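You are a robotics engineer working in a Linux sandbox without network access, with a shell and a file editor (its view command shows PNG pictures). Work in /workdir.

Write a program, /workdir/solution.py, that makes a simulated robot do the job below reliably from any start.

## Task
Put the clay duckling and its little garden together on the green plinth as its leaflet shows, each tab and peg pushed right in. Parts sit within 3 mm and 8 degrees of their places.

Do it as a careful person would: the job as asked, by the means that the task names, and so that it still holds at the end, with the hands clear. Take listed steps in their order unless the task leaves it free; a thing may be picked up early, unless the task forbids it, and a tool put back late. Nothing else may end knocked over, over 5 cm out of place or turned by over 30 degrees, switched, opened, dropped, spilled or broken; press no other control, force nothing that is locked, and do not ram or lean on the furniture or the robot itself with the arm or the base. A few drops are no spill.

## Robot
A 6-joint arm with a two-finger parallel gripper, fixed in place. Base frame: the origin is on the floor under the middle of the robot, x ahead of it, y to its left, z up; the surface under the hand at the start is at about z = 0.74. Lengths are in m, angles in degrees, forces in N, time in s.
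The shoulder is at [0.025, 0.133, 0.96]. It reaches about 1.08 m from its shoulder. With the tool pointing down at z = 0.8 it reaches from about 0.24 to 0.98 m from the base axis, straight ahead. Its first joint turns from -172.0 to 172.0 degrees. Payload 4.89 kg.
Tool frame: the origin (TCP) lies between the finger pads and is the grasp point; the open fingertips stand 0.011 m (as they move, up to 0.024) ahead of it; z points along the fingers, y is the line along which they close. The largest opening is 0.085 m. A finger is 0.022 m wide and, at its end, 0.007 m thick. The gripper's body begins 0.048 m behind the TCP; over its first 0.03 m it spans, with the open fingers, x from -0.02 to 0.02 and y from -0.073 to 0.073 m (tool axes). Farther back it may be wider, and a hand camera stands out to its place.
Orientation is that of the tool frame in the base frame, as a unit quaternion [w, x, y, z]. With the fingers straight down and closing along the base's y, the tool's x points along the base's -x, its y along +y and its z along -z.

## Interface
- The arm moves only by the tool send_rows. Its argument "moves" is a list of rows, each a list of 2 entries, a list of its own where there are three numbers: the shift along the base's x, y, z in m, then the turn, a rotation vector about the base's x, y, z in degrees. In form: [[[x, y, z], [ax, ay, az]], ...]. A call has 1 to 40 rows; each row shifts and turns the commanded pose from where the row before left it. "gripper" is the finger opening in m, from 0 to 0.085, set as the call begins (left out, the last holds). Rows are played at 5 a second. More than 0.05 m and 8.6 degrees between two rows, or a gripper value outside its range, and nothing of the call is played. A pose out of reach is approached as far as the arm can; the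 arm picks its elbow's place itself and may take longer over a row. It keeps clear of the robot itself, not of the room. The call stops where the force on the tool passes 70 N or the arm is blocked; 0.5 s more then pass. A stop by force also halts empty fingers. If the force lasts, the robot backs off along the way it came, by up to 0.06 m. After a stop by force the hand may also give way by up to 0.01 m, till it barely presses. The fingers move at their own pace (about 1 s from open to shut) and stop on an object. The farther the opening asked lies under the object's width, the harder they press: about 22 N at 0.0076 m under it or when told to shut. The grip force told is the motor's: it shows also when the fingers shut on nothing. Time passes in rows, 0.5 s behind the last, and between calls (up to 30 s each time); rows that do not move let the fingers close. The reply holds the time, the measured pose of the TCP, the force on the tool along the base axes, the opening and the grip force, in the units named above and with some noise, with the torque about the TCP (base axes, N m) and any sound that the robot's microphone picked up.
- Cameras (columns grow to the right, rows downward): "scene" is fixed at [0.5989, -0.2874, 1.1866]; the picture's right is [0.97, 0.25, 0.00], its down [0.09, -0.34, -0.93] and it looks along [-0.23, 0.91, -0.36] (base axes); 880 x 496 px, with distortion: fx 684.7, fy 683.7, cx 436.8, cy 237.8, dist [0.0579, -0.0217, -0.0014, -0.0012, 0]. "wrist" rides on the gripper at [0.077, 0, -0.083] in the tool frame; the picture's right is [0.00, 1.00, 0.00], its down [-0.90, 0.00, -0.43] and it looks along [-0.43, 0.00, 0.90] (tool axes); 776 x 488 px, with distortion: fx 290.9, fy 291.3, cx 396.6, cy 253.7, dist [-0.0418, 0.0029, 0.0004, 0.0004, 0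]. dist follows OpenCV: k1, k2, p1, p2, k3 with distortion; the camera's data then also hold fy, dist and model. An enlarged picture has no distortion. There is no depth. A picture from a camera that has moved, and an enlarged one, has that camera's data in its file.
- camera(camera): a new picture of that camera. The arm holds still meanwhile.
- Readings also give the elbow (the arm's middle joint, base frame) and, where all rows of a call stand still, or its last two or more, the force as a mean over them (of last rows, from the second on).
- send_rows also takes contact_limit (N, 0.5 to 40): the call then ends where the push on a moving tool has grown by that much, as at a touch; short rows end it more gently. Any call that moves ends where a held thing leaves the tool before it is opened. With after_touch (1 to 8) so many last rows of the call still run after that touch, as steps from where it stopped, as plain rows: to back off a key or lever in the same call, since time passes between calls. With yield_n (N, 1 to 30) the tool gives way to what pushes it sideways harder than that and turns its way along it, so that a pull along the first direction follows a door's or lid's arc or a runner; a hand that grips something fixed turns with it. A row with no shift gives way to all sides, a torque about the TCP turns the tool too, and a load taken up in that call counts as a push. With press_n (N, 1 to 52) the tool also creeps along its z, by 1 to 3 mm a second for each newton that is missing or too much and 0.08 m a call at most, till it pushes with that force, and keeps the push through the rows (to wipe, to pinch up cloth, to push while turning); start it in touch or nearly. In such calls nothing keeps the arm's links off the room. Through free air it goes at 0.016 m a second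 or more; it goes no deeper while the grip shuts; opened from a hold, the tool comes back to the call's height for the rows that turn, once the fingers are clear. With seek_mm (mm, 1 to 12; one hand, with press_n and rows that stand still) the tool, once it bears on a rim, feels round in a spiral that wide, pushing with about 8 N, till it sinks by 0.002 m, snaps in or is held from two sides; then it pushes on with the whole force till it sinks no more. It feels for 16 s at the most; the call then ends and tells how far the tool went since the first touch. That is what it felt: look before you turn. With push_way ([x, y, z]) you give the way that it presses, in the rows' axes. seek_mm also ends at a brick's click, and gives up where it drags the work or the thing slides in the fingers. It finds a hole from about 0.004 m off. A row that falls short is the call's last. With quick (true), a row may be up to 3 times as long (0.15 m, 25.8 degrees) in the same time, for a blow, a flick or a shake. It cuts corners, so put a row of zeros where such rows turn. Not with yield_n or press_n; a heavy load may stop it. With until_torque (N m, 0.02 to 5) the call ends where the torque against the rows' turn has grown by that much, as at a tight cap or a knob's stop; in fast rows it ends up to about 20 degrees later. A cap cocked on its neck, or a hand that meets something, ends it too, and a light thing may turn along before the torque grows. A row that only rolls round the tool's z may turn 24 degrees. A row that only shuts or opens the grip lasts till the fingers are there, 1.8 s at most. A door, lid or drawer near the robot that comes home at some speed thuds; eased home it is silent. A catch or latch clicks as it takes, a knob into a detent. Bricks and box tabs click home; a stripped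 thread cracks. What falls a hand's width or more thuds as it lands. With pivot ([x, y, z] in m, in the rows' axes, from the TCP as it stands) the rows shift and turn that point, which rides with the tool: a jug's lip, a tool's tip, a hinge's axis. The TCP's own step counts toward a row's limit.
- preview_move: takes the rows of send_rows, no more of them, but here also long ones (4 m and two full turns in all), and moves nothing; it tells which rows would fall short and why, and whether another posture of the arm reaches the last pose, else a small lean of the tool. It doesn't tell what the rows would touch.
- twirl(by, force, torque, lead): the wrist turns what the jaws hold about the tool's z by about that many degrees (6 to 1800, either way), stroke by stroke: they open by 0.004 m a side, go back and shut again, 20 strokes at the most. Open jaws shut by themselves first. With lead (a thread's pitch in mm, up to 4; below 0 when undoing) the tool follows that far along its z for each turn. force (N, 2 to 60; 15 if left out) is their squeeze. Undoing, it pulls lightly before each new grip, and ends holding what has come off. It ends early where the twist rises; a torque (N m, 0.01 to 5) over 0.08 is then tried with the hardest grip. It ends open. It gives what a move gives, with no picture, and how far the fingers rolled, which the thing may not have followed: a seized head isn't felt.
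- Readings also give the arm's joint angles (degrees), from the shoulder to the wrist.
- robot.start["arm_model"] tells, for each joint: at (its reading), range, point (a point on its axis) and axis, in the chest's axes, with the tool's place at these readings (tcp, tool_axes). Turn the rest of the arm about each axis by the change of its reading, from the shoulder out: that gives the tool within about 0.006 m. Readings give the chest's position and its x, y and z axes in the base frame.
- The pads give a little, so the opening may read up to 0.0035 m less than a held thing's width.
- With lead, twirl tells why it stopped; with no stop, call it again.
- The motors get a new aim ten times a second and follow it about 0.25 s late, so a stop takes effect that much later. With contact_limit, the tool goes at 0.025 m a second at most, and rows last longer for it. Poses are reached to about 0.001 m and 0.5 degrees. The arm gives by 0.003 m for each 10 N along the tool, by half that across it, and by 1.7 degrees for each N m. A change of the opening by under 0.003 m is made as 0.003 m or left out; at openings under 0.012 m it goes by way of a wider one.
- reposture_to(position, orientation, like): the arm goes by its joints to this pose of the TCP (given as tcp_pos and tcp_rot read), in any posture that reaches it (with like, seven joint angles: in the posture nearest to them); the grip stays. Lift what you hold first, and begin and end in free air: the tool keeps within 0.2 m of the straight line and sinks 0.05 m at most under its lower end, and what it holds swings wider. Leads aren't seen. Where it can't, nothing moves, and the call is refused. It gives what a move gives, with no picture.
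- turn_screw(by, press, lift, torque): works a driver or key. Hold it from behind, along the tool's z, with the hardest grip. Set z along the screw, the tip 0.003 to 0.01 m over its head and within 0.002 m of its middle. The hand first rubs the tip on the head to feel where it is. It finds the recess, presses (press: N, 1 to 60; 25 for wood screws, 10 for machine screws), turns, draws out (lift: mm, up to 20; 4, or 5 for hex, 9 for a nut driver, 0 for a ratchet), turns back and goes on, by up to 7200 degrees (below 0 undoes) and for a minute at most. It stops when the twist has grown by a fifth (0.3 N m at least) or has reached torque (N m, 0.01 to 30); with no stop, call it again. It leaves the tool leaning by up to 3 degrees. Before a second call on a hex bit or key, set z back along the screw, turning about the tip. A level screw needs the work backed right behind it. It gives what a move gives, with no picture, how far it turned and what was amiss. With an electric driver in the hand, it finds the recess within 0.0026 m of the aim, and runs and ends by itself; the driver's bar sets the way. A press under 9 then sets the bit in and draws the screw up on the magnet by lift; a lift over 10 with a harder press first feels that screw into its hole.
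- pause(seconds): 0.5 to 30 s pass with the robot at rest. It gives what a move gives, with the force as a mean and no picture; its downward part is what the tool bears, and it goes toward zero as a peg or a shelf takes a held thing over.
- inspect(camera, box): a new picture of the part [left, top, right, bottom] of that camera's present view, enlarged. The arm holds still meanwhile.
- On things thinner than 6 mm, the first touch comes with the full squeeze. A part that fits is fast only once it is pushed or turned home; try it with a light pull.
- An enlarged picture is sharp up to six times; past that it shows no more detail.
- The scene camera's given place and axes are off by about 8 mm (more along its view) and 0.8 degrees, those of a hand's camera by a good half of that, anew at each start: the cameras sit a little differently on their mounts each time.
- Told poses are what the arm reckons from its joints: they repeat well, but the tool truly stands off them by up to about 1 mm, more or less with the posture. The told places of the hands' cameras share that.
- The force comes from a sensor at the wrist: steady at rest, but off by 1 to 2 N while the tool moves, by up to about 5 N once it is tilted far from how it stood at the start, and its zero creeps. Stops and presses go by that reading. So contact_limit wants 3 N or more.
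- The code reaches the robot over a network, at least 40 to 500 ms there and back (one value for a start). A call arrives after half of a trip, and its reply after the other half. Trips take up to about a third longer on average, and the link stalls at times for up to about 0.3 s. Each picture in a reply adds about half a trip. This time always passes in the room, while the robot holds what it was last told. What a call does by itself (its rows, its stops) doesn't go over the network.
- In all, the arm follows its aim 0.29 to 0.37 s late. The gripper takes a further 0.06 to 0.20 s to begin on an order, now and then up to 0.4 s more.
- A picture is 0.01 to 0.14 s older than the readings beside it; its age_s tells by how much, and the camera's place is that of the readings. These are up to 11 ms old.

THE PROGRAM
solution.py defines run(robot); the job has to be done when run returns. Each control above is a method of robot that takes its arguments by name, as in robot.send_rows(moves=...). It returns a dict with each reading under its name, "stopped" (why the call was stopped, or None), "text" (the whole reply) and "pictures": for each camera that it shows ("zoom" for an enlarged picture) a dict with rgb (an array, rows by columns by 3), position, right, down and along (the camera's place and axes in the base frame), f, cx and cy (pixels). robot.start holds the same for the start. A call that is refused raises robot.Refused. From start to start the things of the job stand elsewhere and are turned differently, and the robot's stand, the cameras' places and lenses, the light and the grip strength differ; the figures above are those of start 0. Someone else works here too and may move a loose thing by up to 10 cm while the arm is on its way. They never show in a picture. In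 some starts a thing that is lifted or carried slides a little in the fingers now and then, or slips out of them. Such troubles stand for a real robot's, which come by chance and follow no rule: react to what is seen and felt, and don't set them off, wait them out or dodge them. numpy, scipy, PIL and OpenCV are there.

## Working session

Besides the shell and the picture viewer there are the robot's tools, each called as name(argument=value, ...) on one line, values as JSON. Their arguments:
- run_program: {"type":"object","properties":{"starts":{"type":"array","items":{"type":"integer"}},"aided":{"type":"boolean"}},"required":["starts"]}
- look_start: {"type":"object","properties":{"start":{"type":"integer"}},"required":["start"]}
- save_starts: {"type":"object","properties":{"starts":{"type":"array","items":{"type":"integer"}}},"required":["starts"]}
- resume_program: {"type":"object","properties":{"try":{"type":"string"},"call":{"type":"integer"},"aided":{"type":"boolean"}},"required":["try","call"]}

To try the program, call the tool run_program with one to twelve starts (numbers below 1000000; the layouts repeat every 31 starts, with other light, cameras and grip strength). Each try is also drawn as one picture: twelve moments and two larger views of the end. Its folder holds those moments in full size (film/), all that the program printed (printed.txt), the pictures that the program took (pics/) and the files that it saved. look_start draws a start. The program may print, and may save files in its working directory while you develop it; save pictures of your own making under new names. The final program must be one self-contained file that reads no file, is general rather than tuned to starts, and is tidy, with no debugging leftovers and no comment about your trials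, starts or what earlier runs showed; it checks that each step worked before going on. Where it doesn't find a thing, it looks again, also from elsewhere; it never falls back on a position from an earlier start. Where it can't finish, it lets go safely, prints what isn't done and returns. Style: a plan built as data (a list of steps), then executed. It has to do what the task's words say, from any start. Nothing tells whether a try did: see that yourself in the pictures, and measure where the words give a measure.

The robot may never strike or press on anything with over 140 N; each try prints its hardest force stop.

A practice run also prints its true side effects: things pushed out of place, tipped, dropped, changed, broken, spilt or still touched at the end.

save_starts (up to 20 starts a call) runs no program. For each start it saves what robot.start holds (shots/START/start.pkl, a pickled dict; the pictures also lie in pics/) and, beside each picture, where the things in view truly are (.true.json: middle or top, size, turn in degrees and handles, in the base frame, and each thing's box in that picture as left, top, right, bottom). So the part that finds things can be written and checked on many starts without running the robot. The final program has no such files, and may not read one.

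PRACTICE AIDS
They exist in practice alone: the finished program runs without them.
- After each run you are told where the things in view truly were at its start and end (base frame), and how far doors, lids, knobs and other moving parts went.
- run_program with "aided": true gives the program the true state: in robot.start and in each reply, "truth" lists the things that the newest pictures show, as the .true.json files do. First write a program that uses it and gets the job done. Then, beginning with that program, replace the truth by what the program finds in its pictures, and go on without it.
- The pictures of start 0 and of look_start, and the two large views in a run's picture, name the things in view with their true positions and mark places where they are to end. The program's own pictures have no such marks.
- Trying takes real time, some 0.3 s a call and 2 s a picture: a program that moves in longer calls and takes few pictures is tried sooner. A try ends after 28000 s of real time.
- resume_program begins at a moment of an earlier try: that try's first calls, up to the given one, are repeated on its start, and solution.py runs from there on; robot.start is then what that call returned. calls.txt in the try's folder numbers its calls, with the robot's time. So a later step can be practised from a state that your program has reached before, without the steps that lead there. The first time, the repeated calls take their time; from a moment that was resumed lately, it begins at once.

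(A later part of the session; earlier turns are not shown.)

```bash
cd /workdir && cat src/c_kit.py && cat /tmp/e9.py /tmp/e10.py /tmp/e6.py /tmp/q.py && cat dev/main.py
```

```text
# ---------------------------------------------------------------- the kit

def tab(length):
    return 'wood', prism((5.4, 1.7, 0), (9.1, 4.1, 3), (9.1, 4.1, length))


def peg(length):
    return 'wood', lathe([(1.3, 0), (2.55, 3), (2.55, length)], 12)


def rounded(width, depth, radius, z):
    quarter = np.radians(np.linspace(0, 90, 7))
    return np.vstack([np.c_[sx * (width / 2 - radius) + radius * np.cos(quarter + k * np.pi / 2),
                            sy * (depth / 2 - radius) + radius * np.sin(quarter + k * np.pi / 2), np.full(7, z)]
                      for k, (sx, sy) in enumerate(((1, 1), (-1, 1), (-1, -1), (1, -1)))])


def facing(azimuth, elevation, origin):
    """A frame whose z looks that way and whose x is level."""
    return shift(origin) @ turn(Z, azimuth + 90) @ turn(X, 90 - elevation)


def post_hole(top):
    return [('dark', slot(*SOCKET) + [0, 0, top], Z), ('dark', slot(*SOCKET), -Z)]


class Part:
    """A part of the kit.  Its z points out of its hole, its x along the width of its tab.

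    It is best gripped by the pieces of its main paint, unless other points are given.  It fits its place in so many
    turns about z; if it is blind, only its underside shows how it is turned, and if it is a ball, only its stem does.
    Rests are the ways up in which it lies.
    """

    def __init__(self, name, paint, pieces, marks=(), grip=None, turns=1, rests=(), blind=False, ball=False):
        self.name, self.paint, self.shape = name, paint, Shape(pieces, marks)
        self.grip = MM * (np.vstack([points for own, points in pieces if own == paint]) if grip is None else grip)
        self.stems = [MM * points for own, points in pieces if own == 'wood']
        self.rests = unit(np.reshape(rests, (-1, 3)))
        self.turns = np.array([turn(Z, 360 * k / turns) for k in range(turns)])
        self.round, self.blind, self.ball = turns > 2, blind, ball

    @cached_property
    def beads(self):
        return self.shape.beads(self.shape.speckle(300)[0])

    @cached_property
    def spots(self):
        """Points on its surface and on its marks, with their normals, paints and areas."""
        spots = self.shape.speckle(300)
        for paint, line, normals in self.shape.marks:
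            points = (line[::len(line) // 4] + line.mean(0)) / 2
            more = points, np.tile(unit(normals.mean(0)), (4, 1)), [PAINT_NAMES.index(paint)] * 4, [50 * MM ** 2] * 4
            spots = [np.concatenate(pair) for pair in zip(spots, more)]
        return spots

    def at_rest(self, T):
        return any(angle(S[:3, :3] @ up, T[2, :3]) < 12 for up in self.rests for S in self.turns)

    def turn_between(self, A, B):
        """The angle between two of its poses, as far as it shows."""
        if self.round or self.blind:
            return angle(A[:3, 2], B[:3, 2])
        return min(turn_between(A, B @ S) for S in self.turns)


class Thing:
    """A part somewhere in the room, with how well it matched the pictures and whether it was seen from near."""

    def __init__(self, part, T):
        self.part, self.pose, self.near = part, T, False
        self.score = self.evidence = 0

    @property
    def middle(self):
        return apply(self.pose, self.part.shape.middle)

    def distance(self, point):
        """About how far the point lies outside the thing (negative inside)."""
        return self.part.shape.depth(apply(inv(self.pose), point[None]))[0]

    def hides(self, eye, points):
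        rays = points - eye
        share = np.clip(rays @ (self.middle - eye) / (rays * rays).sum(1), 0, 1)
        hidden = np.linalg.norm(eye + share[:, None] * rays - self.middle, axis=1) < self.part.shape.radius
        if hidden.any():
            back = inv(self.pose)
            hidden[hidden] = self.part.shape.hides(apply(back, eye), apply(back, points[hidden]))
        return hidden


FOOT_HOLES = [shift([side * 17, -26, 22]) @ turn(Z, side * 16) for side in (-1, 1)]
PEG_HOLES = {'toadstool': (-56, -30, 22), 'egg': (56, -30, 22), 'tulip': (58, 42, 22)}
BODY_HOLES = [facing(azimuth, elevation, (0, 0, 21.5)) for azimuth, elevation in ((90, 35), (0, 30), (180, 30))]
BEAK_HOLE = facing(-90, 18.5, (0, -20.6, 17.4))
POST_TOP, SOCKET = 123, (10.6, 6.6)

PLINTH = Part('plinth', 'green', [
    ('green', np.vstack([rounded(154, 116, 16, z) for z in (0, 22)])),
    ('wood', prism((10, 6, 22), (10, 6, POST_TOP - 4), (6, 2.5, POST_TOP)) + [0, 10, 0])],
    [('dark', circle(*at, 2.9), Z) for at in PEG_HOLES.values()]
    + [('dark', apply(hole, slot(9.7, 4.7)), Z) for hole in FOOT_HOLES] + [('green', rounded(154, 116, 16, 22), Z)])
FOOT = Part('foot', 'orange', [
    tab(15),
    ('orange', np.vstack([blob([0, 4, 16.9], [6.8, 6.9, 6.4], 100), blob([0, -3.5, 17.3], [8, 6.9, 6.8], 100)])),
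    ('orange', blob([0, -6.9, 16.7], [11.4, 7.7, 6], 100)), ('orange', blob([0, -10.6, 17.2], [5.8, 4.6, 4.6], 80)),
    *[('orange', blob([x, -7.7, 16.6], [5.3, 5.5, 5.2], 80)) for x in (-6.4, 6.4)]],
    rests=[(0, 0.7, 0.71), (-0.24, 0.72, 0.65), (-0.14, 0.26, -0.96)])
TULIP = Part('tulip', 'purple', [
    peg(13), ('leaf', lathe([(6.1, 11.8), (6.5, 13.7), (3.2, 17.6)])), ('leaf', lathe([(2.9, 13), (2.9, 41)], 12)),
    ('purple', lathe([(3.1, 38.7), (8.1, 42.4), (9.3, 47.7), (9.2, 54.2), (6.7, 59.2)]))],
    turns=24, rests=[(0, 1, 0.07)])
EGG = Part('egg', 'mint', [
    peg(13), ('mint', lathe([(5.4, 11.9), (9.6, 16), (11, 23.6), (9.2, 32.1), (5, 38.2), (2.1, 40)]))],
    turns=24, rests=[(0, 0.97, -0.24), Z])
TOADSTOOL = Part('toadstool', 'red', [
    peg(13), ('cream', lathe([(6.2, 11.8), (7.1, 15), (5.9, 32)])),
    ('red', lathe([(12.3, 31.2), (13.6, 34.5), (10.6, 41.2), (7, 43.8), (2, 45)]))],
    turns=24, rests=[(0, 0.92, 0.39), Z])
BODY = Part('body', 'white', [
    ('white', lathe([(16.5, 0), (20.5, 3.7), (23.1, 7.4), (25.5, 12.4), (26.7, 18.4), (26.7, 23.9), (26, 29.4),
                     (24.1, 35), (21.4, 39.6), (18.3, 42.8), (15.7, 44.9), (13.6, 46)], 40))],
    post_hole(46) + [('dark', *on_ball(slot(9.6, 4.5), hole, (0, 0, 23), 26.8)) for hole in BODY_HOLES]
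    + [('belly', *on_ball(circle(0, 0, 0, 9.7), facing(-90, -6, (0, 0, 23)), (0, 0, 23), 26.9))],
    rests=[Z])
TAIL = Part('tail', 'white', [
    tab(18),
    ('white', lathe([(2.6, 14.9), (5.8, 17.3), (7.2, 20.4), (7.5, 24.5), (6.5, 28.5), (3.3, 36.5), (1.3, 38.9)]))],
    turns=2, rests=[(0, 0.97, 0.25)])
WING = Part('wing', 'white', [
    tab(18), ('white', blob([0, 0, 28.1], [11.5, 6.5, 13.6])), ('white', blob([0, 0, 40.1], [3.6, 3.7, 6], 60)),
    *[('white', blob([x, 0, 37], [3.1, 3.6, 6], 60)) for x in (-7.9, 7.9)]],
    grip=np.array([[11.3, 0, 28.6], [-11.3, 0, 28.6], [0, 6.4, 28.1], [0, -6.4, 28.1]]),
    turns=2, rests=[(0.3, 0.95, 0.12), (-0.25, 0.96, 0.11), (0.1, 0.97, -0.21), (-0.2, 0.97, -0.12)])
COLLAR = Part('collar', 'blue', [
    ('blue', lathe([(18.3, 0), (19, 1), (19, 6.3), (16.6, 8.6)], 32)),
    ('blue', blob([0, -21.1, 3.5], [3.5, 3, 3.6], 60)),
    *[('blue', blob([x, -20, 3.5], [7.7, 3.9, 5], 60)) for x in (-6.3, 6.3)]],
    post_hole(8.6), rests=[Z])
HEAD = Part('head', 'white', [
    ('white', lathe([(13.2, 0), (16.5, 2.9), (18.8, 5.8), (20.8, 9.7), (21.6, 14.4), (21.7, 18.7), (21.2, 23.1),
                     (19.4, 27.4), (16.8, 31), (14.1, 33.5), (10.5, 36)], 40) * [1, 0.955, 1])],
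    post_hole(36) + [('dark', *on_ball(slot(9.6, 4.8), BEAK_HOLE, (0, 0, 18), 21))]
    + [('dark', *on_ball(circle(0, 0, 0, 2.2, 8), facing(a, 23.7, (0, 0, 18)), (0, 0, 18), 21.1))
       for a in (-119.5, -60.5)],
    rests=[Z])
BEAK = Part('beak', 'yellow', [
    tab(15), ('yellow', lathe([(4.3, 14), (8, 15.5), (9.5, 18.7), (9, 23.8), (7.6, 27.5), (5.2, 29.5), (1.8, 30.9)])
              * [1, 0.63, 1])],
    turns=2, rests=[(0.06, 0.97, 0.22)])
HAT = Part('hat', 'red', [
    ('red', lathe([(21, 0), (22, 1.9), (21.2, 3.9)], 32)), ('yellow', lathe([(15, 3), (15, 8.3)], 32)),
    ('red', lathe([(14.5, 3), (14, 19.1), (13.3, 20.4), (9, 23)], 32))],
    [('dark', circle(0, 0, 23, 2.8), Z)], grip=lathe([(14.3, 13)], 48), turns=2, rests=[Z], blind=True)
BOBBLE = Part('bobble', 'pink', [peg(9), ('pink', blob([0, 0, 15.5], [8.6, 8.6, 8.5], 240))],
              turns=24, rests=[(0, 0.89, 0.46), Z], ball=True)
LOOSE_PARTS = [FOOT, TULIP, EGG, TOADSTOOL, BODY, TAIL, WING, COLLAR, HEAD, BEAK, HAT, BOBBLE]


def board(name, paint, width, depth, height):
    top = slot(width, depth, 1) + [0, 0, height]
    return Part(name, paint, [(paint, prism((width, depth, 0), (width, depth, height)))], [(paint, top, Z)], turns=2)


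TABLE = 0.74
MAT = Part('mat', 'mat', [('mat', prism((640, 300, -0.2), (640, 300, 0)))])
BLOCKS = [board('slotted block', 'block', 180, 116, 20), board('drilled block', 'block', 204, 56, 20)]
LEAFLET = Part('leaflet', 'white', [('white', prism((420, 1, 0), (420, 1, 300)))])
EASEL = Part('easel', 'white', [('white', np.vstack([prism((424, 1, 0), (424, 1, 300)), slot(424, 1) + [0, 165, 95]]))])
LEAN = turn(X, -30) @ shift([0, 0, 5 * MM])
# low and high corners in the mat's frame (m): two walls, then the other kit with its leaflet
FURNITURE = np.array([[[-1, -2, -1], [-0.34, 2, 2]], [[-2, 0.36, -1], [2, 1, 2]],
                      [[0.36, -0.145, -1], [1, 0.15, 0.025]], [[0.39, -0.135, -1], [1, 0.15, 0.09]],
                      [[0.57, -0.1, -1], [1, 0.4, 0.3]], [[0.43, 0.16, -1], [1, 0.4, 0.3]]])
WORK_AREA = np.array([[-0.334, -0.42, -1], [0.385, 0.29, 1]])

# A step puts a part on a seat in its host's frame; depth is the way from the first touch to the seat (m).
Step = namedtuple('Step', 'name part host seat depth')


def into(name, part, host, mouth, depth):
    """The step that sinks a part so deep into a hole (mm)."""
    seat = mouth @ shift(-depth * Z)
    return Step(name, part, host, pose(seat[:3, :3], seat[:3, 3] * MM), depth * MM)


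def onto_post(part, height):
    return into(part.name, part, PLINTH, shift([0, 10, POST_TOP]), POST_TOP - height)


PLAN = [
    into('left foot', FOOT, PLINTH, FOOT_HOLES[0], 12),
    into('right foot', FOOT, PLINTH, FOOT_HOLES[1], 12),
    into('toadstool', TOADSTOOL, PLINTH, shift(PEG_HOLES['toadstool']), 12),
    into('tulip', TULIP, PLINTH, shift(PEG_HOLES['tulip']), 12),
    into('egg', EGG, PLINTH, shift(PEG_HOLES['egg']), 12),
    onto_post(BODY, 22),
    into('tail', TAIL, BODY, BODY_HOLES[0] @ shift(28 * Z), 14),
    into('right wing', WING, BODY, BODY_HOLES[1] @ shift(27.6 * Z), 14),
    into('left wing', WING, BODY, BODY_HOLES[2] @ shift(27.6 * Z), 14),
    onto_post(COLLAR, 69.3),
    onto_post(HEAD, 78),
    into('beak', BEAK, HEAD, BEAK_HOLE, 11.5),
    onto_post(HAT, 114),
    into('bobble', BOBBLE, HAT, shift(23 * Z), 7),
]
exec(open('/tmp/e2.py').read().split("if __name__")[0])
exec(open('/tmp/q.py').read().split("if __name__")[0].split('from rr import *')[1])
st=PLAN[8]
for n,ins in out[:0]:
    w=R.at(n); sus=min(w.loose,key=lambda t:np.linalg.norm(t.middle-truth)); noted=sus.middle
    views=[R.view(w,k) for k in ins[:2]]; t0=time.time()
    f=w.take_stock(views,noted,.06,20); print([d(t) for t in f])
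    f=w.puzzle_out(WING,views,noted); print(n,[d(t) for t in f],len(w.loose),round(time.time()-t0,1))
    if f:
        t0=time.time(); x,G,sk=w.choose(f[0],st); print('   ',desc(x,G),sk is not None,round(time.time()-t0,1))
R=Run('030_start24',False); w=R.at(768); t=[t for t in w.loose if t.part is WING][0]
x,G,sk=w.choose(t,st); print(desc(x,G),sk and (sk[1]*1000,sk[0][:3,2]),np.hypot(*(t.middle-SHOULDER)[:2]))
for dn,n in (('030_start19',432),('030_start81',446),('030_start52',467),('030_start26',399),('030_start125',646),('030_start143',376),('030_start50',429),('030_start1005',491),('030_start21',465),('030_start21',435)):
    R=Run(dn,False); w=R.at(n); w.spurned=[]; s=w.open_steps()[0]; t=min([t for t in w.loose if t.part is WING and t.near] or [t for t in w.loose if t.part is WING],key=lambda t:-t.score); t0=time.time()
    x,G,sk=w.choose(t,s); print(dn,n,desc(x,G),sk and (sk[1]*1000,sk[0][:3,2]),(apply(inv(w.mat.pose),t.middle)*1000).round(),round(np.hypot(*(t.middle-SHOULDER)[:2]),2),round(time.time()-t0,1),flush=True)
exec(open('/tmp/q.py').read().split("if __name__")[0])
R=Run('031_start26',False); w=R.at(551); st=PLAN[8]
t=[t for t in w.loose if t.part is WING][0]; ob=w.obstacles([t]); L=inv(w.leaflet.pose)
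print('leaflet in mat',(inv(w.mat.pose)@w.leaflet.pose)[:3,3]*1000,'pts in leaflet frame: max y',apply(L@t.pose,WING.shape.points)[:,1].max()*1000,'grip',apply(L@t.pose,WING.grip)*1000, 'z',(apply(t.pose,WING.grip)[:,2]-TABLE)*1000)
for name,pin in (('main',pinches(t,WING.grip)),('make',makeshifts(t))):
    G,wd,c=pin; T=t.pose@G; a=hand_bottom(T,wd)>ob.level; b=a.copy(); b[a]=np.maximum(awkwardness(T[a]),awkwardness(T[a]@shift(-STANDOFF*Z)))<np.inf
    g=ob.gap(T[b],wd[b],4.5*MM,STANDOFF); print(name,len(G),a.sum(),b.sum(),(g>.4*MM).sum(),g.max()*1000,len(picks(t,pin,ob)[0]))
    for k in np.argsort(-g)[:4]: print('  ',round(g[k]*1000,1),round(wd[b][k]*1000),round(c[b][k],1),(L@T[b][k])[:3,2],(L@T[b][k])[:3,1])
for k in range(5):
    try: x,G,sk=w.choose(t,st); print(w.leeway,desc(x,G),sk and sk[1]*1000)
    except Setback as e: print(w.leeway,e)
    w.leeway+=.0008
import sys; sys.path.insert(0,'/workdir/dev')
from rr import *
import traceback,warnings
class Replay:
    class Refused(Exception): pass
    def __init__(s,d,upto):
        s.calls=[]; 
        for r in records(d):
            if r[0]=='start': s.start=r[2]
            elif r[0]!='state': s.calls.append(r)
            if len(s.calls)>upto: break
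        s.n=0
    def __getattr__(s,name):
        def call(**k):
            r=s.calls[s.n]; s.n+=1; assert r[0]==name,(r[0],name,s.n); return r[2]
        return call
if __name__=='__main__':
  w=Builder(Replay(sys.argv[1],60))
  G=Builder.find_fixtures.__globals__; loc=G['locate']; f0=G['fit']
  def loc2(part,*a): t=loc(part,*a); print('locate',part.name,round(t.score,2),t.middle*1000,round(bearing(t.pose[:3,0]))); return t
  def f2(things,*a,**k):
    r=f0(things,*a,**k)
    if things[0].part in (MAT,PLINTH,LEAFLET): print('  fit',things[0].part.name,round(things[0].score,2),things[0].middle*1000,round(bearing(things[0].pose[:3,0])))
    return r
  G['locate']=loc2; G['fit']=f2
  for k in range(2):
    try: w.survey()
    except Exception: traceback.print_exc(limit=-2)
    print(w.gains,w.robot.n); w.setbacks+=1
import sys,resource; sys.path.insert(0,'/workdir/dev')
from rr import *
def desc(x,G):
    if G is None: return None
    return f"{x.part.name} cost {G.cost:.1f}/{G.risk:.1f} w{G.width*1000:.0f} lean {angle((x.pose@G.pose)[:3,2],-Z):.0f}>{angle((G.goal@G.pose)[:3,2],-Z):.0f} goal t{angle(G.goal[:3,2],Z):.0f} low {(lowest(Thing(x.part,G.goal))-TABLE)*1000:.0f} spare {(hand_bottom((x.pose@G.pose)[None],np.array([G.width]),G.slack)[0]-TABLE)*1000:.1f} y{G.pose[:3,1]}"
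if __name__=='__main__':
  for d in sys.argv[1].split(','):
    R=Run(d,False); w=R.at([s for s in R.states if s[2]['plinth']][0][0]); del R; print('==',d,len(w.loose))
    for t in w.loose: t.near=True
    for st in PLAN:
        c=sorted([t for t in w.loose if t.part is st.part and t.score>.3],key=lambda t:np.linalg.norm(t.middle-w.goals(st)[0][:3,3]))
        if c:
            x=c[0]; t0=time.time()
            try: y,G,sk=w.choose(x,st)
            except Setback: y,G=x,None
            if G is None or y is not x or G.cost>float(sys.argv[2]): print(st.name,round(angle(x.pose[:3,2],Z)),'r%.0f'%np.degrees(np.arcsin(x.pose[2,0])),(apply(inv(w.mat.pose),x.middle)*1000).round(),'OTHER' if y is not x else '',desc(y,G),round(time.time()-t0,1),flush=True)
            w.loose.remove(x)
        else: print(st.name,'MISSING')
        b=Thing(st.part,w.goals(st)[0]); b.near=True; w.done[st.name]=b
  print('rss',resource.getrusage(0).ru_maxrss//1000)


# ---- dev: logging wrappers, checkpoints, resume (config in /workdir/dev/cfg.py)
import os as _os
CFG = {}
exec(open('/workdir/dev/cfg.py').read(), CFG)
_P = {p.name: p for p in LOOSE_PARTS + BLOCKS + [PLINTH, MAT, LEAFLET, EASEL]}
def dump(w):
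    d = lambda t: None if t is None else (t.part.name, t.pose, t.score, t.near)
    s = {k: d(getattr(w, k)) for k in ('mat', 'leaflet', 'plinth', 'held')}
    s.update({k: [d(t) for t in getattr(w, k)] for k in ('blocks', 'loose')})
    s['done'] = {k: d(t) for k, t in w.done.items()}; s['grasp'] = w.grasp and tuple(w.grasp)
    s['plain'] = copy.deepcopy({k: v for k, v in vars(w).items() if k not in s and k not in ('robot', 'arm')})
    s['arm'] = {k: v for k, v in vars(w.arm).items() if k != 'robot'}
    return s
def undump(w, s):
    def mk(d):
        if d is None: return None
        t = Thing(_P[d[0].replace('leaflet', 'easel')], d[1]); t.score, t.near = d[2:]; return t
    for k in ('mat', 'leaflet', 'plinth', 'held'): setattr(w, k, mk(s[k]))
    for k in ('blocks', 'loose'): setattr(w, k, [mk(d) for d in s[k]])
    w.done = {k: mk(d) for k, d in s['done'].items()} if 'done' in s else {st.name: mk(d) for st, d in zip(PLAN, s['built'])}
    w.grasp = s.get('grasp') and Grasp(*(s['grasp'] + (0,))[:6])
    vars(w).update(copy.deepcopy(s['plain'])); vars(w.arm).update(s['arm'])
def vs_truth(w, t):
    c = [x for x in (w.robot.truth or []) if np.linalg.norm(t.middle - x['centre']) < .03 and t.part.name in x['name'] and not (t.part.name == 'hat' and 'bobble' in x['name'])]
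    s = f"{t.part.name} s{t.score:.2f} t{angle(t.pose[:3, 2], Z):.1f} y{bearing(t.pose[:3, 0]):.1f}" + (f" r{np.degrees(np.arcsin(t.pose[2, 0])):.0f}" if t.part is WING else '')
    if c:
        x = min(c, key=lambda x: np.linalg.norm(t.middle - x['centre'])); s += f" [e{((t.middle - x['centre']) * 1000).round(1)} t{x.get('tilt')} y{x.get('yaw')}]"
    return s
def wrap(cls, name, after=None, before=None):
    if not hasattr(cls, name): return
    f = getattr(cls, name)
    def g(self, *a, **k):
        t0 = _time.process_time(); b = before(self, *a, **k) if before else None
        r = f(self, *a, **k)
        if after:
            m = after(self, r, b, *a, **k)
            if m: say(f"#{self.robot.n} t{self.robot.t:.0f} {name} ({_time.process_time() - t0:.1f}s) {m}")
        return r
    setattr(cls, name, g)
def _ck(w, step=None):
    n = step.name if step else 'end'; w.robot.put('state', n, (w.robot.n, dump(w))); say(f"#{w.robot.n} t{w.robot.t:.0f} == attempt {n}")
def _hd(A, B):
    return f"d{(B[:3, 3] - A[:3, 3]) * 1000} r{np.degrees(rotvec(B @ inv(A)))}"
def _g(t, g):
    return 'None' if g is None else f"{t.part.name} cost {g.cost:.1f}/{g.risk:.1f} w{g.width * 1000:.1f} lean {angle((t.pose @ g.pose)[:3, 2], -Z):.0f}>{angle((g.goal @ g.pose)[:3, 2], -Z):.0f} goal z{g.goal[2, 3]:.3f} t{angle(g.goal[:3, 2], Z):.0f} y{g.pose[:3, 1]}"
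wrap(Builder, 'regain', before=_ck)
wrap(Builder, 'survey', lambda w, r, b, *a: w.robot.put('state', 'survey', (w.robot.n, dump(w))) or '; '.join(vs_truth(w, t) for t in [w.plinth] + w.loose))
wrap(Builder, 'find', lambda w, r, b, *a: w.robot.put('state', 'found', (w.robot.n, dump(w))) or vs_truth(w, r))
wrap(Builder, 'grasp_for', lambda w, g, b, t, *a: _g(t, g))
wrap(Builder, 'stroke_for', lambda w, r, b, t: 'None' if r is None else f'{t.part.name} way{r[1] * 1000} z{r[0][:3, 2]} y{r[0][:3, 1]} at{apply(inv(w.mat.pose), t.middle) * 1000}')
wrap(Builder, 'as_held', lambda w, g, b, *a: 'None' if g is None else f"cost {g.cost:.1f}")
wrap(Builder, 'take', lambda w, r, b, *a: f"opening {w.arm.opening * 1000:.1f}")
wrap(Builder, 'see_hold', lambda w, r, b, *a, **k: f'{r} ' + vs_truth(w, w.held) + ' ' + _hd(b, w.hold), lambda w, *a, **k: w.hold)
wrap(Builder, 'read_socket', lambda w, r, b, *a, **k: vs_truth(w, w.carried()))
wrap(Builder, 'follow', lambda w, r, b, f, *a, **k: f'{r} ' + vs_truth(w, f) + ' ' + _hd(b, f.pose), lambda w, f, *a, **k: f.pose)
wrap(Builder, 'compare', lambda w, r, b, st, t, *a: vs_truth(w, t) + ' | ' + vs_truth(w, w.host(st)) + ' err %.1f %.1f %.1f' % tuple(np.array(w.seat_error(st, t)) * [1000, 1000, 1]))
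wrap(Builder, 'lay_down', lambda w, r, b, *a: vs_truth(w, w.loose[-1]))
wrap(Builder, 'review', before=lambda w: say(f'#{w.robot.n} t{w.robot.t:.0f} == attempt review'))
def _f0(a, d, *x, **k): a.trace = (d, a.pose[:3, 3], [])
def _f1(a, r, b, *x, **k):
    tr = a.trace[2]; a.trace = None; return f"gone {r * 1000:.1f}/{x[1] * 1000:.1f}: " + ' '.join(tr)
wrap(Arm, 'feel', _f1, _f0)
def _play(a, r, b, *x, **k):
    tr = getattr(a, 'trace', None)
    if tr:
        f = a.force - a.tare; p = -f @ tr[0]; tr[2].append(f"{(a.pose[:3, 3] - tr[1]) @ tr[0] * 1000:.1f}:{p:.1f}/{np.linalg.norm(f + p * tr[0]):.1f}")
wrap(Arm, 'play', _play)
def print(*a): say('PRINT', *a)
_run, _init = run, Builder.__init__
def run(robot):
    r = Rec(robot); saved = None
    if CFG.get('resume'):
        d, n = CFG['resume']
        with open(f'/workdir/runs/{d}/rec.pkl', 'rb') as f:
            while True:
                x = _pk.load(f)
                if x[0] == 'start': r.start = x[2]; r.put(*x)
                if x[0] == 'state' and x[2][0] == n: saved = x[2][1]; r.n = n; break
    def init(w, robot):
        _init(w, robot)
        if saved: undump(w, saved)
    Builder.__init__ = init
    if CFG.get('only'): PLAN[:] = [s for s in PLAN if s.name in CFG['only']]
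    try:
        if CFG.get('patch'): exec(CFG['patch'], globals())
        _run(r)
        say('END ok')
    except Exception:
        say(_tb.format_exc())
    say('time', r.t, 'wall', r.wall, 'cpu', _time.process_time(), 'rss', __import__('resource').getrusage(0).ru_maxrss // 1000)
```

```bash
cd /workdir && cat src/k_build.py
```

```text
# ---------------------------------------------------------------- handling the parts

def lying(part, attitude, spot):
    """The part's pose in that attitude, with its middle over a spot and its lowest point on the table."""
    T = pose(attitude[:3, :3])
    middle = apply(T, part.shape.middle)
    return shift([spot[0] - middle[0], spot[1] - middle[1], TABLE - apply(T, part.shape.points)[:, 2].min()]) @ T


class Handler(Workplace):
    """Chooses grips, takes parts, sees how they sit in the fingers and lays them down.

    The retreat is the pose to draw back to if something goes wrong in a narrow place.  Spurned are the grips that went
    wrong in this step; detours counts how often in a row its part was laid down to be gripped anew, strokes how often
    it was raked.
    """
    PIVOTS = [np.eye(4)] + [turn(Y, a) for a in (-30, -14, 14, 30)] + [turn(a, b) for a in (X, Z) for b in (-14, 14)]

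    def __init__(self, robot):
        super().__init__(robot)
        self.grasp = self.width = self.lay_up = self.retreat = None
        self.spurned, self.detours, self.strokes = [], 0, 0

    def host(self, step):
        return next(t for t in [self.plinth, *self.built] if t.part is step.host)

    def goals(self, step):
        """All poses in which the step's part sits right."""
        return self.host(step).pose @ step.seat @ step.part.turns

    # ------------------------------------------------------------ planning

    def clearings(self, thing):
        """The three roomiest spots on the table, where the robot's mast is not in the arm's way."""
        spots = self.on_mat(np.arange(-0.16, 0.29, 0.04), np.arange(-0.26, 0.01, 0.04))
        room = self.obstacles([thing]).room(spots + 0.01 * Z)
        merit, chosen = np.minimum(room, 0.13) - 0.1 * np.linalg.norm(spots - self.on_mat([0.08], [-0.16]), axis=1), []
        merit -= 0.004 * np.maximum(12 - past_mast(joints_for(frames(np.tile(Y, (len(spots), 1)), -Z, spots))), 0)
        for _ in range(3):
            chosen.append(spots[merit.argmax()])
            merit[np.linalg.norm(spots - chosen[-1], axis=1) < 0.06] -= 0.03
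        return chosen

    def onward_costs(self, step, laid, obstacles):
        """For poses of the step's part on the table that differ only in place and heading: the cost of going on."""
        things = [Thing(step.part, T) for T in laid[:24:8]]
        picked = [picks(thing, pinches(thing, step.part.grip), obstacles, self.spurned) for thing in things]
        grasp = best_grasp([*map(np.concatenate, zip(*picked))], self.goals(step), 0, step.depth, obstacles)
        if grasp is None:
            return np.full(len(laid), 40.0)
        T = laid @ grasp.pose
        gap = obstacles.gap(T, grasp.width, grasp.slack, STANDOFF)
        costs = awkwardness(T) + awkwardness(T @ shift(-STANDOFF * Z)) + tightness(gap)
        return np.minimum(grasp.cost + costs - min(costs.min(), 40), 40)

    def stages(self, thing, up, step=None):
        """Poses for laying down a part that lay with that side up, and what each costs with a view to the step.

        Stood on the tip of its stem, a part would topple and roll away.
        """
        part, obstacles, spots = thing.part, self.obstacles([thing]), self.clearings(thing)
        due = step is not None and part is step.part
        rests = [min(part.turns[:, :3, :3] @ rest, key=lambda r: angle(r, up)) for rest in part.rests]
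        goals, costs = [], []
        for rest in [up] + [rest for rest in rests if due and angle(rest, up) > 8]:
            attitudes = [turn(Z, yaw) @ align(rest, Z) for yaw in range(0, 360, 15)]
            laid = np.array([lying(part, attitude, spot) for spot in spots for attitude in attitudes])
            onward = self.onward_costs(step, laid, obstacles) if due else np.zeros(len(laid))
            onward += 1.5 * (rest is not up) + 10 * (len(part.stems) > 0 and rest[2] > 0.95)
            for short in [0] + [a for a in (15, 30, 45, 60) if a < angle(rest, up) - 30]:
                tipped = turn(np.cross(up, rest), short) if short else np.eye(4)
                poses = np.array([lying(part, T @ tipped, apply(T, part.shape.middle)) for T in laid])
                for drop in (0, 3, 8):
                    goals.append(shift(drop * MM * Z) @ poses)
                    costs.append(onward + drop / 2 + short / 4)
        return np.concatenate(goals), np.concatenate(costs)

    def grasp_for(self, thing, step, bearable):
        """The best grip on a thing: for the step's seat, or for laying it where it is handier or out of the way.

        Laying it down may cost only so much more than the handiest pose would.
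        """
        obstacles, options, toll = self.obstacles([thing]), [], 1 + 4 * self.detours
        stages = cache(lambda: self.stages(thing, thing.pose[2, :3], step))

        def within(cost):
            return any(grasp and grasp.cost < cost for grasp in options)

        def staged(picked):
            goals, costs = stages()
            grasp = best_grasp(picked, goals, costs + toll, 0, obstacles)
            return grasp if grasp and grasp.cost < costs.min() + toll + bearable else None

        picked = picks(thing, pinches(thing, thing.part.grip), obstacles, self.spurned)
        if thing.part is step.part:
            options.append(best_grasp(picked, self.goals(step), 0, step.depth, obstacles))
        if len(picked[0]) and not within(toll + 3):
            options.append(staged(picked))
        if not within(toll + 9):
            options.append(staged(picks(thing, makeshifts(thing), obstacles, self.spurned)))
        return min(filter(None, options), key=lambda grasp: grasp.cost, default=None)

    @staticmethod
    def hand_room(points, obstacles):
        """How far the hand, over points on the table, is from tall things and from the end of its easy reach."""
        return np.minimum(obstacles.room(points + 0.1 * Z), EASY_REACH - np.hypot(*(points - SHOULDER).T[:2]))

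    def stroke_for(self, thing):
        """The best stroke of the fingertips that draws a thing toward more room: where it begins, and its way."""
        obstacles, options = self.obstacles([thing]), []
        ways = np.vstack([length * heading(np.arange(0, 360, 15)) for length in (0.025, 0.05)])
        tracks = [*thing.middle[:2], TABLE + 0.01] + np.multiply.outer(np.linspace(0, 1, 5), ways)
        low, high = np.swapaxes([(obstacles.room(at), self.hand_room(at, obstacles)) for at in tracks], 0, 1)
        room = np.minimum(low, high / 2)
        gain = (room[-1] - room[0]) * (low.min(0) > min(low[0, 0] - MM, 0.015))
        for k in np.argsort(-gain)[:6]:
            T, cost = raking_pose(thing, ways[k], obstacles, self.chance)
            if gain[k] > 4 * MM and cost < np.inf:
                options.append((cost - gain[k] / (4 * MM), T, ways[k]))
        return min(options, key=lambda option: option[0])[1:] if options else None

    def choose(self, wanted, step):
        """What to move, with a grip or else a stroke: the wanted thing, or a neighbour in the fingers' way.

        As long as no grip is found, the fingers are given more and more leeway.
        """
        nearest = sorted(self.loose, key=lambda t: np.linalg.norm(t.middle - wanted.middle))
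        for bearable, thing in itertools.product((28, np.inf), nearest):
            if np.linalg.norm(thing.middle - wanted.middle) < 0.08:
                grasp = self.grasp_for(thing, step, bearable)
                cornered = self.hand_room(thing.middle[None], self.obstacles([thing]))[0] < 0.06
                poor = not grasp or (cornered and grasp.risk > 5.5 and grasp.cost > 10 + 4 * self.strokes)
                stroke = self.stroke_for(thing) if poor else None
                self.leeway = min(self.leeway + 0.8 * MM * (not grasp), 6 * MM)
                if grasp or stroke:
                    return thing, grasp, stroke
        raise Setback(f'the {wanted.part.name} cannot be gripped')

    def as_held(self, goals, surcharges, depth):
        """The best of the goals for the part as it sits in the hand."""
        held = np.array([inv(self.hold)]), np.array([self.width]), np.zeros(1), np.zeros(1)
        return best_grasp(held, goals, surcharges, depth, self.obstacles(), allowance=1.5 * MM)

    # ------------------------------------------------------------ taking and laying down

    def ground_under(self, thing):
        """The height of the flat top that the thing lies on."""
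        tops = [t.pose[2, 3] + t.part.shape.corners[0][:, 2].max() for t in [self.plinth, *self.blocks]
                if t.distance(thing.middle * [1, 1, 0] + (TABLE + 0.01) * Z) < 0]
        return max(tops, default=TABLE)

    def rake(self, thing, T, way):
        """Sets the shut fingertips down behind a part, or on its back, and draws it along the table."""
        above = shift((apply(thing.pose, thing.part.shape.points)[:, 2].max() - TABLE + 5 * MM) * Z) @ T
        self.go(above @ shift(-0.015 * Z), 0)
        self.retreat, self.arm.tare, thing.near = self.arm.aim, self.arm.force, False
        self.arm.line(above, 0.004, contact_limit=3)
        self.arm.feel(-Z, (self.arm.pose - T)[2, 3] + 2 * MM, 2)
        self.arm.move_by(way, 0.003, touching=True, contact_limit=8)
        self.arm.move_by((self.retreat - self.arm.aim)[2, 3] * Z, 0.008)
        self.retreat, self.strokes = None, self.strokes + 1

    def holding(self):
        """Whether the fingers stand on something about as wide as was planned."""
        return max(self.grasp.width - 6 * MM, 2.5 * MM) < self.arm.opening < self.grasp.width + 3 * MM

    def take(self, thing, grasp):
        """Grips the part where a last look shows it; the fingertips feel for the ground if they come near to it."""
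        T, noted, name = thing.pose @ grasp.pose, thing.middle, thing.part.name
        self.grasp, self.lay_up, clearness = grasp, thing.pose[2, :3], thing.score
        self.go(T @ shift(-STANDOFF * Z), grasp.width + grasp.slack)
        fit([thing], [(1, 2, 3)], [self.picture('wrist', noted, 0.045)], (3, 2, 1.5, 1, 0.7))
        if thing.score < 0.4 * clearness or np.linalg.norm(thing.middle - noted) > 3 * MM:
            raise Setback(f'the {name} is not where it was')
        T = shift((thing.middle - noted) * [1, 1, 0]) @ T
        self.retreat, self.arm.tare = self.arm.aim, self.arm.force
        self.arm.line(T @ shift(-1.5 * MM * Z), 0.004, contact_limit=4)
        if np.linalg.norm((self.arm.pose - T)[:3, 3]) > 4 * MM:
            raise Setback(f'the fingers met something beside the {name}')
        self.arm.line(T, touching=True)
        spare = hand_bottom(T[None], np.array([grasp.width]), grasp.slack)[0] - self.ground_under(thing)
        if spare < 2 * MM:
            self.arm.feel(-Z, max(spare, 0) + 2.5 * MM, 1.2)
            borne = (self.arm.force - self.arm.tare)[2]
            self.arm.move_by((max(spare, 0) + 0.3 * MM * borne) * Z, touching=True)
        self.arm.grip(grasp.width - SQUEEZE)
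        if not self.holding():
            self.arm.grip(grasp.width + grasp.slack)
            raise Setback(f'the fingers missed the {name}')
        self.loose.remove(thing)
        self.held, self.hold, self.leeway = thing, inv(self.arm.pose) @ thing.pose, 0.0
        self.width = np.clip(grasp.width, self.arm.opening, self.arm.opening + 2 * MM)

    def lift(self):
        """Lifts the held part clear and sees how it sits in the hand."""
        lifts = np.array([shift(0.03 * Z) @ self.arm.aim, self.arm.aim @ shift(-STANDOFF * Z)])
        gaps = self.obstacles().gap(lifts, self.width, held=self.held_beads())
        self.arm.line(lifts[np.minimum(gaps, 6 * MM).argmax()], 0.006)
        self.retreat = None
        if not self.see_hold():
            raise Setback(f'the {self.held.part.name} has turned in the fingers')

    def see_hold(self, views=None):
        """Finds the held part in the views, even if it has turned or slid a little; tells whether that worked."""
        views = views or [self.picture('wrist', self.carried().middle, 0.045)]
        held, trials = self.held, []
        for pivot in self.PIVOTS:
            held.pose = self.arm.pose @ pivot @ self.hold
            fit([held], [(2, 10, 10)], views, (4, 3, 2, 1.5, 1, 0.7))
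            trials.append((held.evidence + (0 if trials else 3 * MM), held.score, held.pose))
        _, held.score, held.pose = max(trials, key=lambda trial: trial[0])
        seen = held.score > 0.24 and self.holding()
        if seen:
            self.note_hold()
        return seen

    def note_hold(self):
        """Takes over the pose in which the held part was seen; a turn that doesn't show stays as it was."""
        hold = inv(self.arm.pose) @ self.held.pose
        if self.held.part.blind:
            hold[:3, :3] = (align(self.hold[:3, 2], hold[:3, 2]) @ self.hold)[:3, :3]
        self.hold = hold
        self.carried()

    def read_socket(self):
        """Shows the held part's underside to the fixed camera and notes how the socket in it is turned."""
        camera = View(self.robot.start['pictures']['scene'], self.mounts['scene'])
        spots = self.on_mat((-0.1, 0, 0.1, 0.2), (-0.25, -0.15), (0.09, 0.14, 0.2))
        spots = spots[camera.shows(camera.project(spots), 40)]
        k, tilt, aside, spin = map(np.ravel, np.meshgrid(range(len(spots)), np.radians([55, 65, 75, 85]),
                                                         range(-30, 31, 15), np.radians(range(0, 360, 20))))
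        sight = unit(camera.eye - spots[k])
        under = heading(bearing(sight.T) + aside) * np.sin(tilt)[:, None] - np.outer(np.cos(tilt), Z)
        across = np.outer(np.cos(spin), Z) + np.sin(spin)[:, None] * np.cross(Z, under)
        T = frames(across, -under, spots[k]) @ inv(self.hold)
        cost = 6 * (1 - (under * sight).sum(1)) + 3 * spots[k, 2] + np.linalg.norm(camera.eye - spots[k], axis=1)
        cost += awkwardness(T) + np.nan_to_num(abs(joints_for(T) - joints_for(self.arm.aim)).max(1)) / 200
        cost += self.chance.random(len(T)) * min(self.setbacks, 5) * 0.4
        cost[self.obstacles().gap(T, self.width, held=self.held_beads()) < 15 * MM] = np.inf
        if not np.isfinite(cost).any():
            raise Setback(f'there is no place to show the {self.held.part.name}')
        self.go(T[cost.argmin()])
        view = self.picture('scene', self.carried().middle, 0.04)
        fit([self.held], [(5, 2, 2)], [view], (7, 5, 3, 2, 1))
        yaw = socket_turn(self.held, view)
        if yaw is None:
            raise Setback(f'the socket of the {self.held.part.name} is not to be seen')
        socket = inv(self.arm.pose @ self.hold) @ self.held.pose @ turn(Z, yaw)
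        self.hold = self.hold @ turn(Z, bearing(socket[:3, 0]))

    def let_go(self):
        """Opens the fingers a little and draws them back; gives the part, which is loose again."""
        thing, self.held, self.retreat = self.carried(), None, None
        self.loose.append(thing)
        roomy = self.obstacles([thing]).gap(self.arm.pose[None], self.width, 2 * LETTING_GO, STANDOFF)[0] > MM
        self.arm.grip(self.width + LETTING_GO * (1 + roomy))
        self.arm.line(self.arm.aim @ shift(-STANDOFF * Z), 0.008)
        return thing

    def lay_down(self, step=None):
        """Lays the held part on a free spot: as it suits the step best, or else just as it was taken."""
        grasp = step and self.as_held(*self.stages(self.held, self.lay_up, step), 0)
        stride = 0.004 if grasp else 0.002
        if not grasp:
            self.hold = inv(self.grasp.pose)
            grasp = self.as_held(*self.stages(self.held, self.lay_up), 0)
        if not grasp:
            raise Setback(f'there is no place to lay the {self.held.part.name}')
        T = grasp.goal @ grasp.pose
        self.go(shift(0.025 * Z) @ T)
        self.retreat, self.arm.tare = self.arm.aim, self.arm.force
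        self.arm.line(shift(3 * MM * Z) @ T, stride, contact_limit=3)
        self.arm.feel(-Z, (self.arm.pose - T)[2, 3] + 2.5 * MM, 1.0)
        self.let_go().near = False

    def regain(self, step=None):
        """Draws back from a narrow place and empties the hand; looks over the table if a part or the plinth is lost."""
        retreat, self.retreat = self.retreat, None
        if retreat is not None or self.held is not None:
            self.arm.line(self.arm.aim if retreat is None else retreat, 0.005)
        if self.held is not None and self.arm.opening < max(self.grasp.width - SQUEEZE, 0) + MM:
            self.held, self.outdated = None, True
        if self.outdated:
            self.survey()
        if self.held is not None:
            self.lay_down(step if self.see_hold() else None)


# ---------------------------------------------------------------- building

class Builder(Handler):
    """Carries out steps: finds the part, takes it, grips it anew if need be, sets it in and checks its seat."""
    ATTEMPTS = 30
    FUMBLES = [np.eye(4), *[shift(way * MM) for way in (1.6 * Y, -1.6 * Y, 2 * X, -2 * X)], turn(Z, 7), turn(Z, -7)]
    ASKEW = 14

    def seat_error(self, step, thing):
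        """How far the part stands out of its seat, how far beside it (m), and by what angle it is turned."""
        seat = self.goals(step)[0]
        x, y, z = apply(inv(seat), thing.middle) - apply(min(step.part.turns, key=lambda S: turn_between(
            seat @ S, thing.pose)), step.part.shape.middle)
        return z, np.hypot(x, y), step.part.turn_between(thing.pose, seat)

    def seated(self, step, thing):
        out, beside, turned = self.seat_error(step, thing)
        return thing.score > 0.35 and abs(out) < 2.3 * MM and beside < 3 * MM and turned < self.ASKEW

    def sight(self, point):
        """Views of a point on the model from both cameras, with the plinth's pose brought up to date."""
        lower = 0.65 * point + 0.35 * apply(self.plinth.pose, 22 * MM * Z)
        views = [self.picture('wrist', point, 0.06), self.picture('scene', lower, 0.09)]
        if not self.follow(self.plinth, views):
            self.outdated = True
            raise Setback('the plinth is not where it was')
        return views

    def compare(self, step, thing, views):
        """Fits a part and its host together."""
        host = self.host(step)
        fit([thing, host], [(1.5, 6, 6), (0.5, 0.05, 0.3) if host is self.plinth else (1, 0.5, 3)], views,
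            (2, 1.5, 1, 0.7, 0.6))
        if thing.part.ball:
            swivel(thing, views, 5 * MM)

    def sits(self, step, thing, views):
        """Whether the views, or else two more from near, show the part in its seat."""
        noted = inv(self.plinth.pose) @ thing.pose
        self.compare(step, thing, views)
        if not self.seated(step, thing):
            views = self.examine(thing)
            thing.pose = self.plinth.pose @ noted
            self.compare(step, thing, views)
        return self.seated(step, thing)

    def before_hole(self, step, distance, fumble=np.eye(4)):
        """The tool's pose that holds the part so far before its hole."""
        attitude = self.carried().pose
        goal = min(self.goals(step), key=lambda goal: turn_between(goal, attitude))
        if step.part.round:
            goal = pose((align(attitude[:3, 2], goal[:3, 2]) @ attitude)[:3, :3], goal[:3, 3])
        return goal @ fumble @ shift((step.depth + distance) * Z) @ inv(self.hold)

    def seating(self, step):
        """How the part, as it sits in the hand, gets to its seat, or so near that it slides home."""
        grasp = self.as_held(self.goals(step) @ shift(2 * MM * Z), 0, step.depth - 2 * MM)
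        if not grasp:
            raise Setback(f'the {step.part.name} cannot be set in as it is held')
        return grasp

    def line_up(self, step):
        """Brings the held part before its hole, looking at both from above and twice from near."""
        grasp = self.seating(step)
        approach = inv(self.plinth.pose) @ grasp.goal @ shift((step.depth + APPROACH) * Z) @ grasp.pose
        above = np.array([shift(height * Z) @ self.plinth.pose @ approach for height in (0.06, 0.03, 0)])
        self.go(above[np.minimum(self.obstacles().gap(above, self.width, held=self.held_beads()), 8 * MM).argmax()])
        self.sight(apply(grasp.goal, step.depth * Z))
        self.go(self.plinth.pose @ approach)
        self.retreat = self.arm.aim
        for distance in (5 * MM, 2 * MM):
            views = self.sight(self.carried().pose[:3, 3])
            if not self.see_hold(views):
                raise Setback(f'the {step.part.name} has turned in the fingers')
            self.compare(step, self.held, views)
            self.note_hold()
            self.seating(step)
            self.arm.line(self.before_hole(step, distance), 0.004, contact_limit=4)

    def way_in(self, step):
        """The direction of the step's hole, and how hard to push along it without shoving the plinth (N)."""
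        inward = -self.goals(step)[0][:3, 2]
        return inward, 7 if inward[2] < -0.9 else 3.2

    def enter(self, step):
        """Feels the held part into the mouth of its hole; if it meets the rim, it is tried a little to each side."""
        (inward, push), way = self.way_in(step), min(step.depth + 2 * MM, 9.5 * MM)
        self.arm.tare = self.arm.force
        for fumble in self.FUMBLES:
            if fumble is not self.FUMBLES[0]:
                self.arm.line(self.before_hole(step, 2 * MM, fumble))
            gone = self.arm.feel(inward, way, push)
            if gone > way - 2.2 * MM:
                return
            self.arm.move_by(-(gone + 2 * MM) * inward)
        raise Setback(f'the {step.part.name} does not go in')

    def press_home(self, step):
        """Pushes the held part along its hole till it bears."""
        def way_left():
            return self.seat_error(step, self.carried())[0]

        inward, push = self.way_in(step)
        if way_left() > 15 * MM:
            self.arm.move_by((way_left() - 4 * MM) * inward, 0.005, touching=True, contact_limit=push)
        self.arm.feel(inward, way_left() + 4 * MM, push)
        if way_left() > min(6 * MM, step.depth / 2):
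            raise Setback(f'the {step.part.name} does not go right in')

    def attempt(self, step):
        """Makes one move toward the step's end; gives the part once it sits."""
        wanted = self.find(step.part, self.goals(step)[0][:3, 3])
        if self.seated(step, wanted):
            return wanted
        thing, grasp, stroke = self.choose(wanted, step)
        if stroke:
            return self.rake(thing, *stroke)
        out, beside, turned = self.seat_error(step, thing)
        in_hole = thing is wanted and out < step.depth - 2 * MM and beside < 5 * MM
        self.take(thing, grasp)
        outward, way = -self.way_in(step)[0], step.depth - out + 6 * MM
        if in_hole:
            self.retreat = shift(way * outward) @ self.arm.aim
        if not in_hole or turned > self.ASKEW:
            if in_hole:
                self.arm.feel(outward, way, 12)
            self.lift()
            if np.linalg.norm((grasp.goal - self.goals(step)[0])[:3, 3]) > 0.02:
                self.detours += thing is wanted
                self.spurned.append(grasp.pose)
                return self.lay_down(step)
            if thing.part.blind:
                self.read_socket()
            self.line_up(step)
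            self.enter(step)
        self.press_home(step)
        self.let_go()
        if not self.sits(step, thing, self.sight(thing.middle)):
            raise Setback(f'the {step.part.name} does not sit right')
        return thing

    def carry_out(self, step):
        """Tries a step till its part sits; tells whether it does.  Whatever goes wrong counts as a setback."""
        self.setbacks, self.detours, self.strokes, self.spurned = 0, 0, 0, []
        for _ in range(self.ATTEMPTS):
            try:
                self.regain(step)
                self.grasp = None
                thing = self.attempt(step)
            except Exception as setback:
                print(f'{step.name}: {setback}')
                self.setbacks, self.detours = self.setbacks + 1, 0
                self.spurned += [self.grasp.pose] if self.grasp else []
                continue
            if thing is not None:
                self.loose.remove(thing)
                self.done[step.name] = thing
                return True
        return False

    def review(self):
        """Looks the model over from all sides; a part that has come loose counts as not set in."""
        views = []
        for _ in range(4):
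            views.append(self.view_from_near(self.plinth.middle, 0.27, 0.1, 36, views, self.plinth))
        self.follow(self.plinth, views)
        for step in reversed(PLAN):
            threaded = step.depth > 20 * MM
            if not threaded and not self.sits(step, self.done[step.name], views):
                print(f'{step.name}: it has come loose')
                self.loose.append(self.done.pop(step.name))

    def withdraw(self):
        """Lays down what the hand holds and takes it up and away from the model."""
        self.outdated = False
        self.regain()
        if self.mat is not None:
            self.view_from_near(apply(self.mat.pose, self.HUB), 0.36, tilt=0)

    def persist(self, action):
        """Does what isn't a step, with a few tries."""
        for _ in range(3):
            try:
                return action()
            except Exception as setback:
                print(setback)
                self.setbacks += 1

    def open_steps(self):
        return [step for step in PLAN if step.name not in self.done]

    def build(self):
        """Carries out the open steps in their order; tells whether all worked."""
        return all(self.carry_out(step) for step in self.open_steps())


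def run(robot):
    builder = Builder(robot)
    if builder.build():
        builder.persist(builder.review)
        builder.build()
    builder.persist(builder.withdraw)
    missing = [step.name for step in builder.open_steps()]
    print(f"Not done: {', '.join(missing)}." if missing else 'The duckling and its garden are built.')
```

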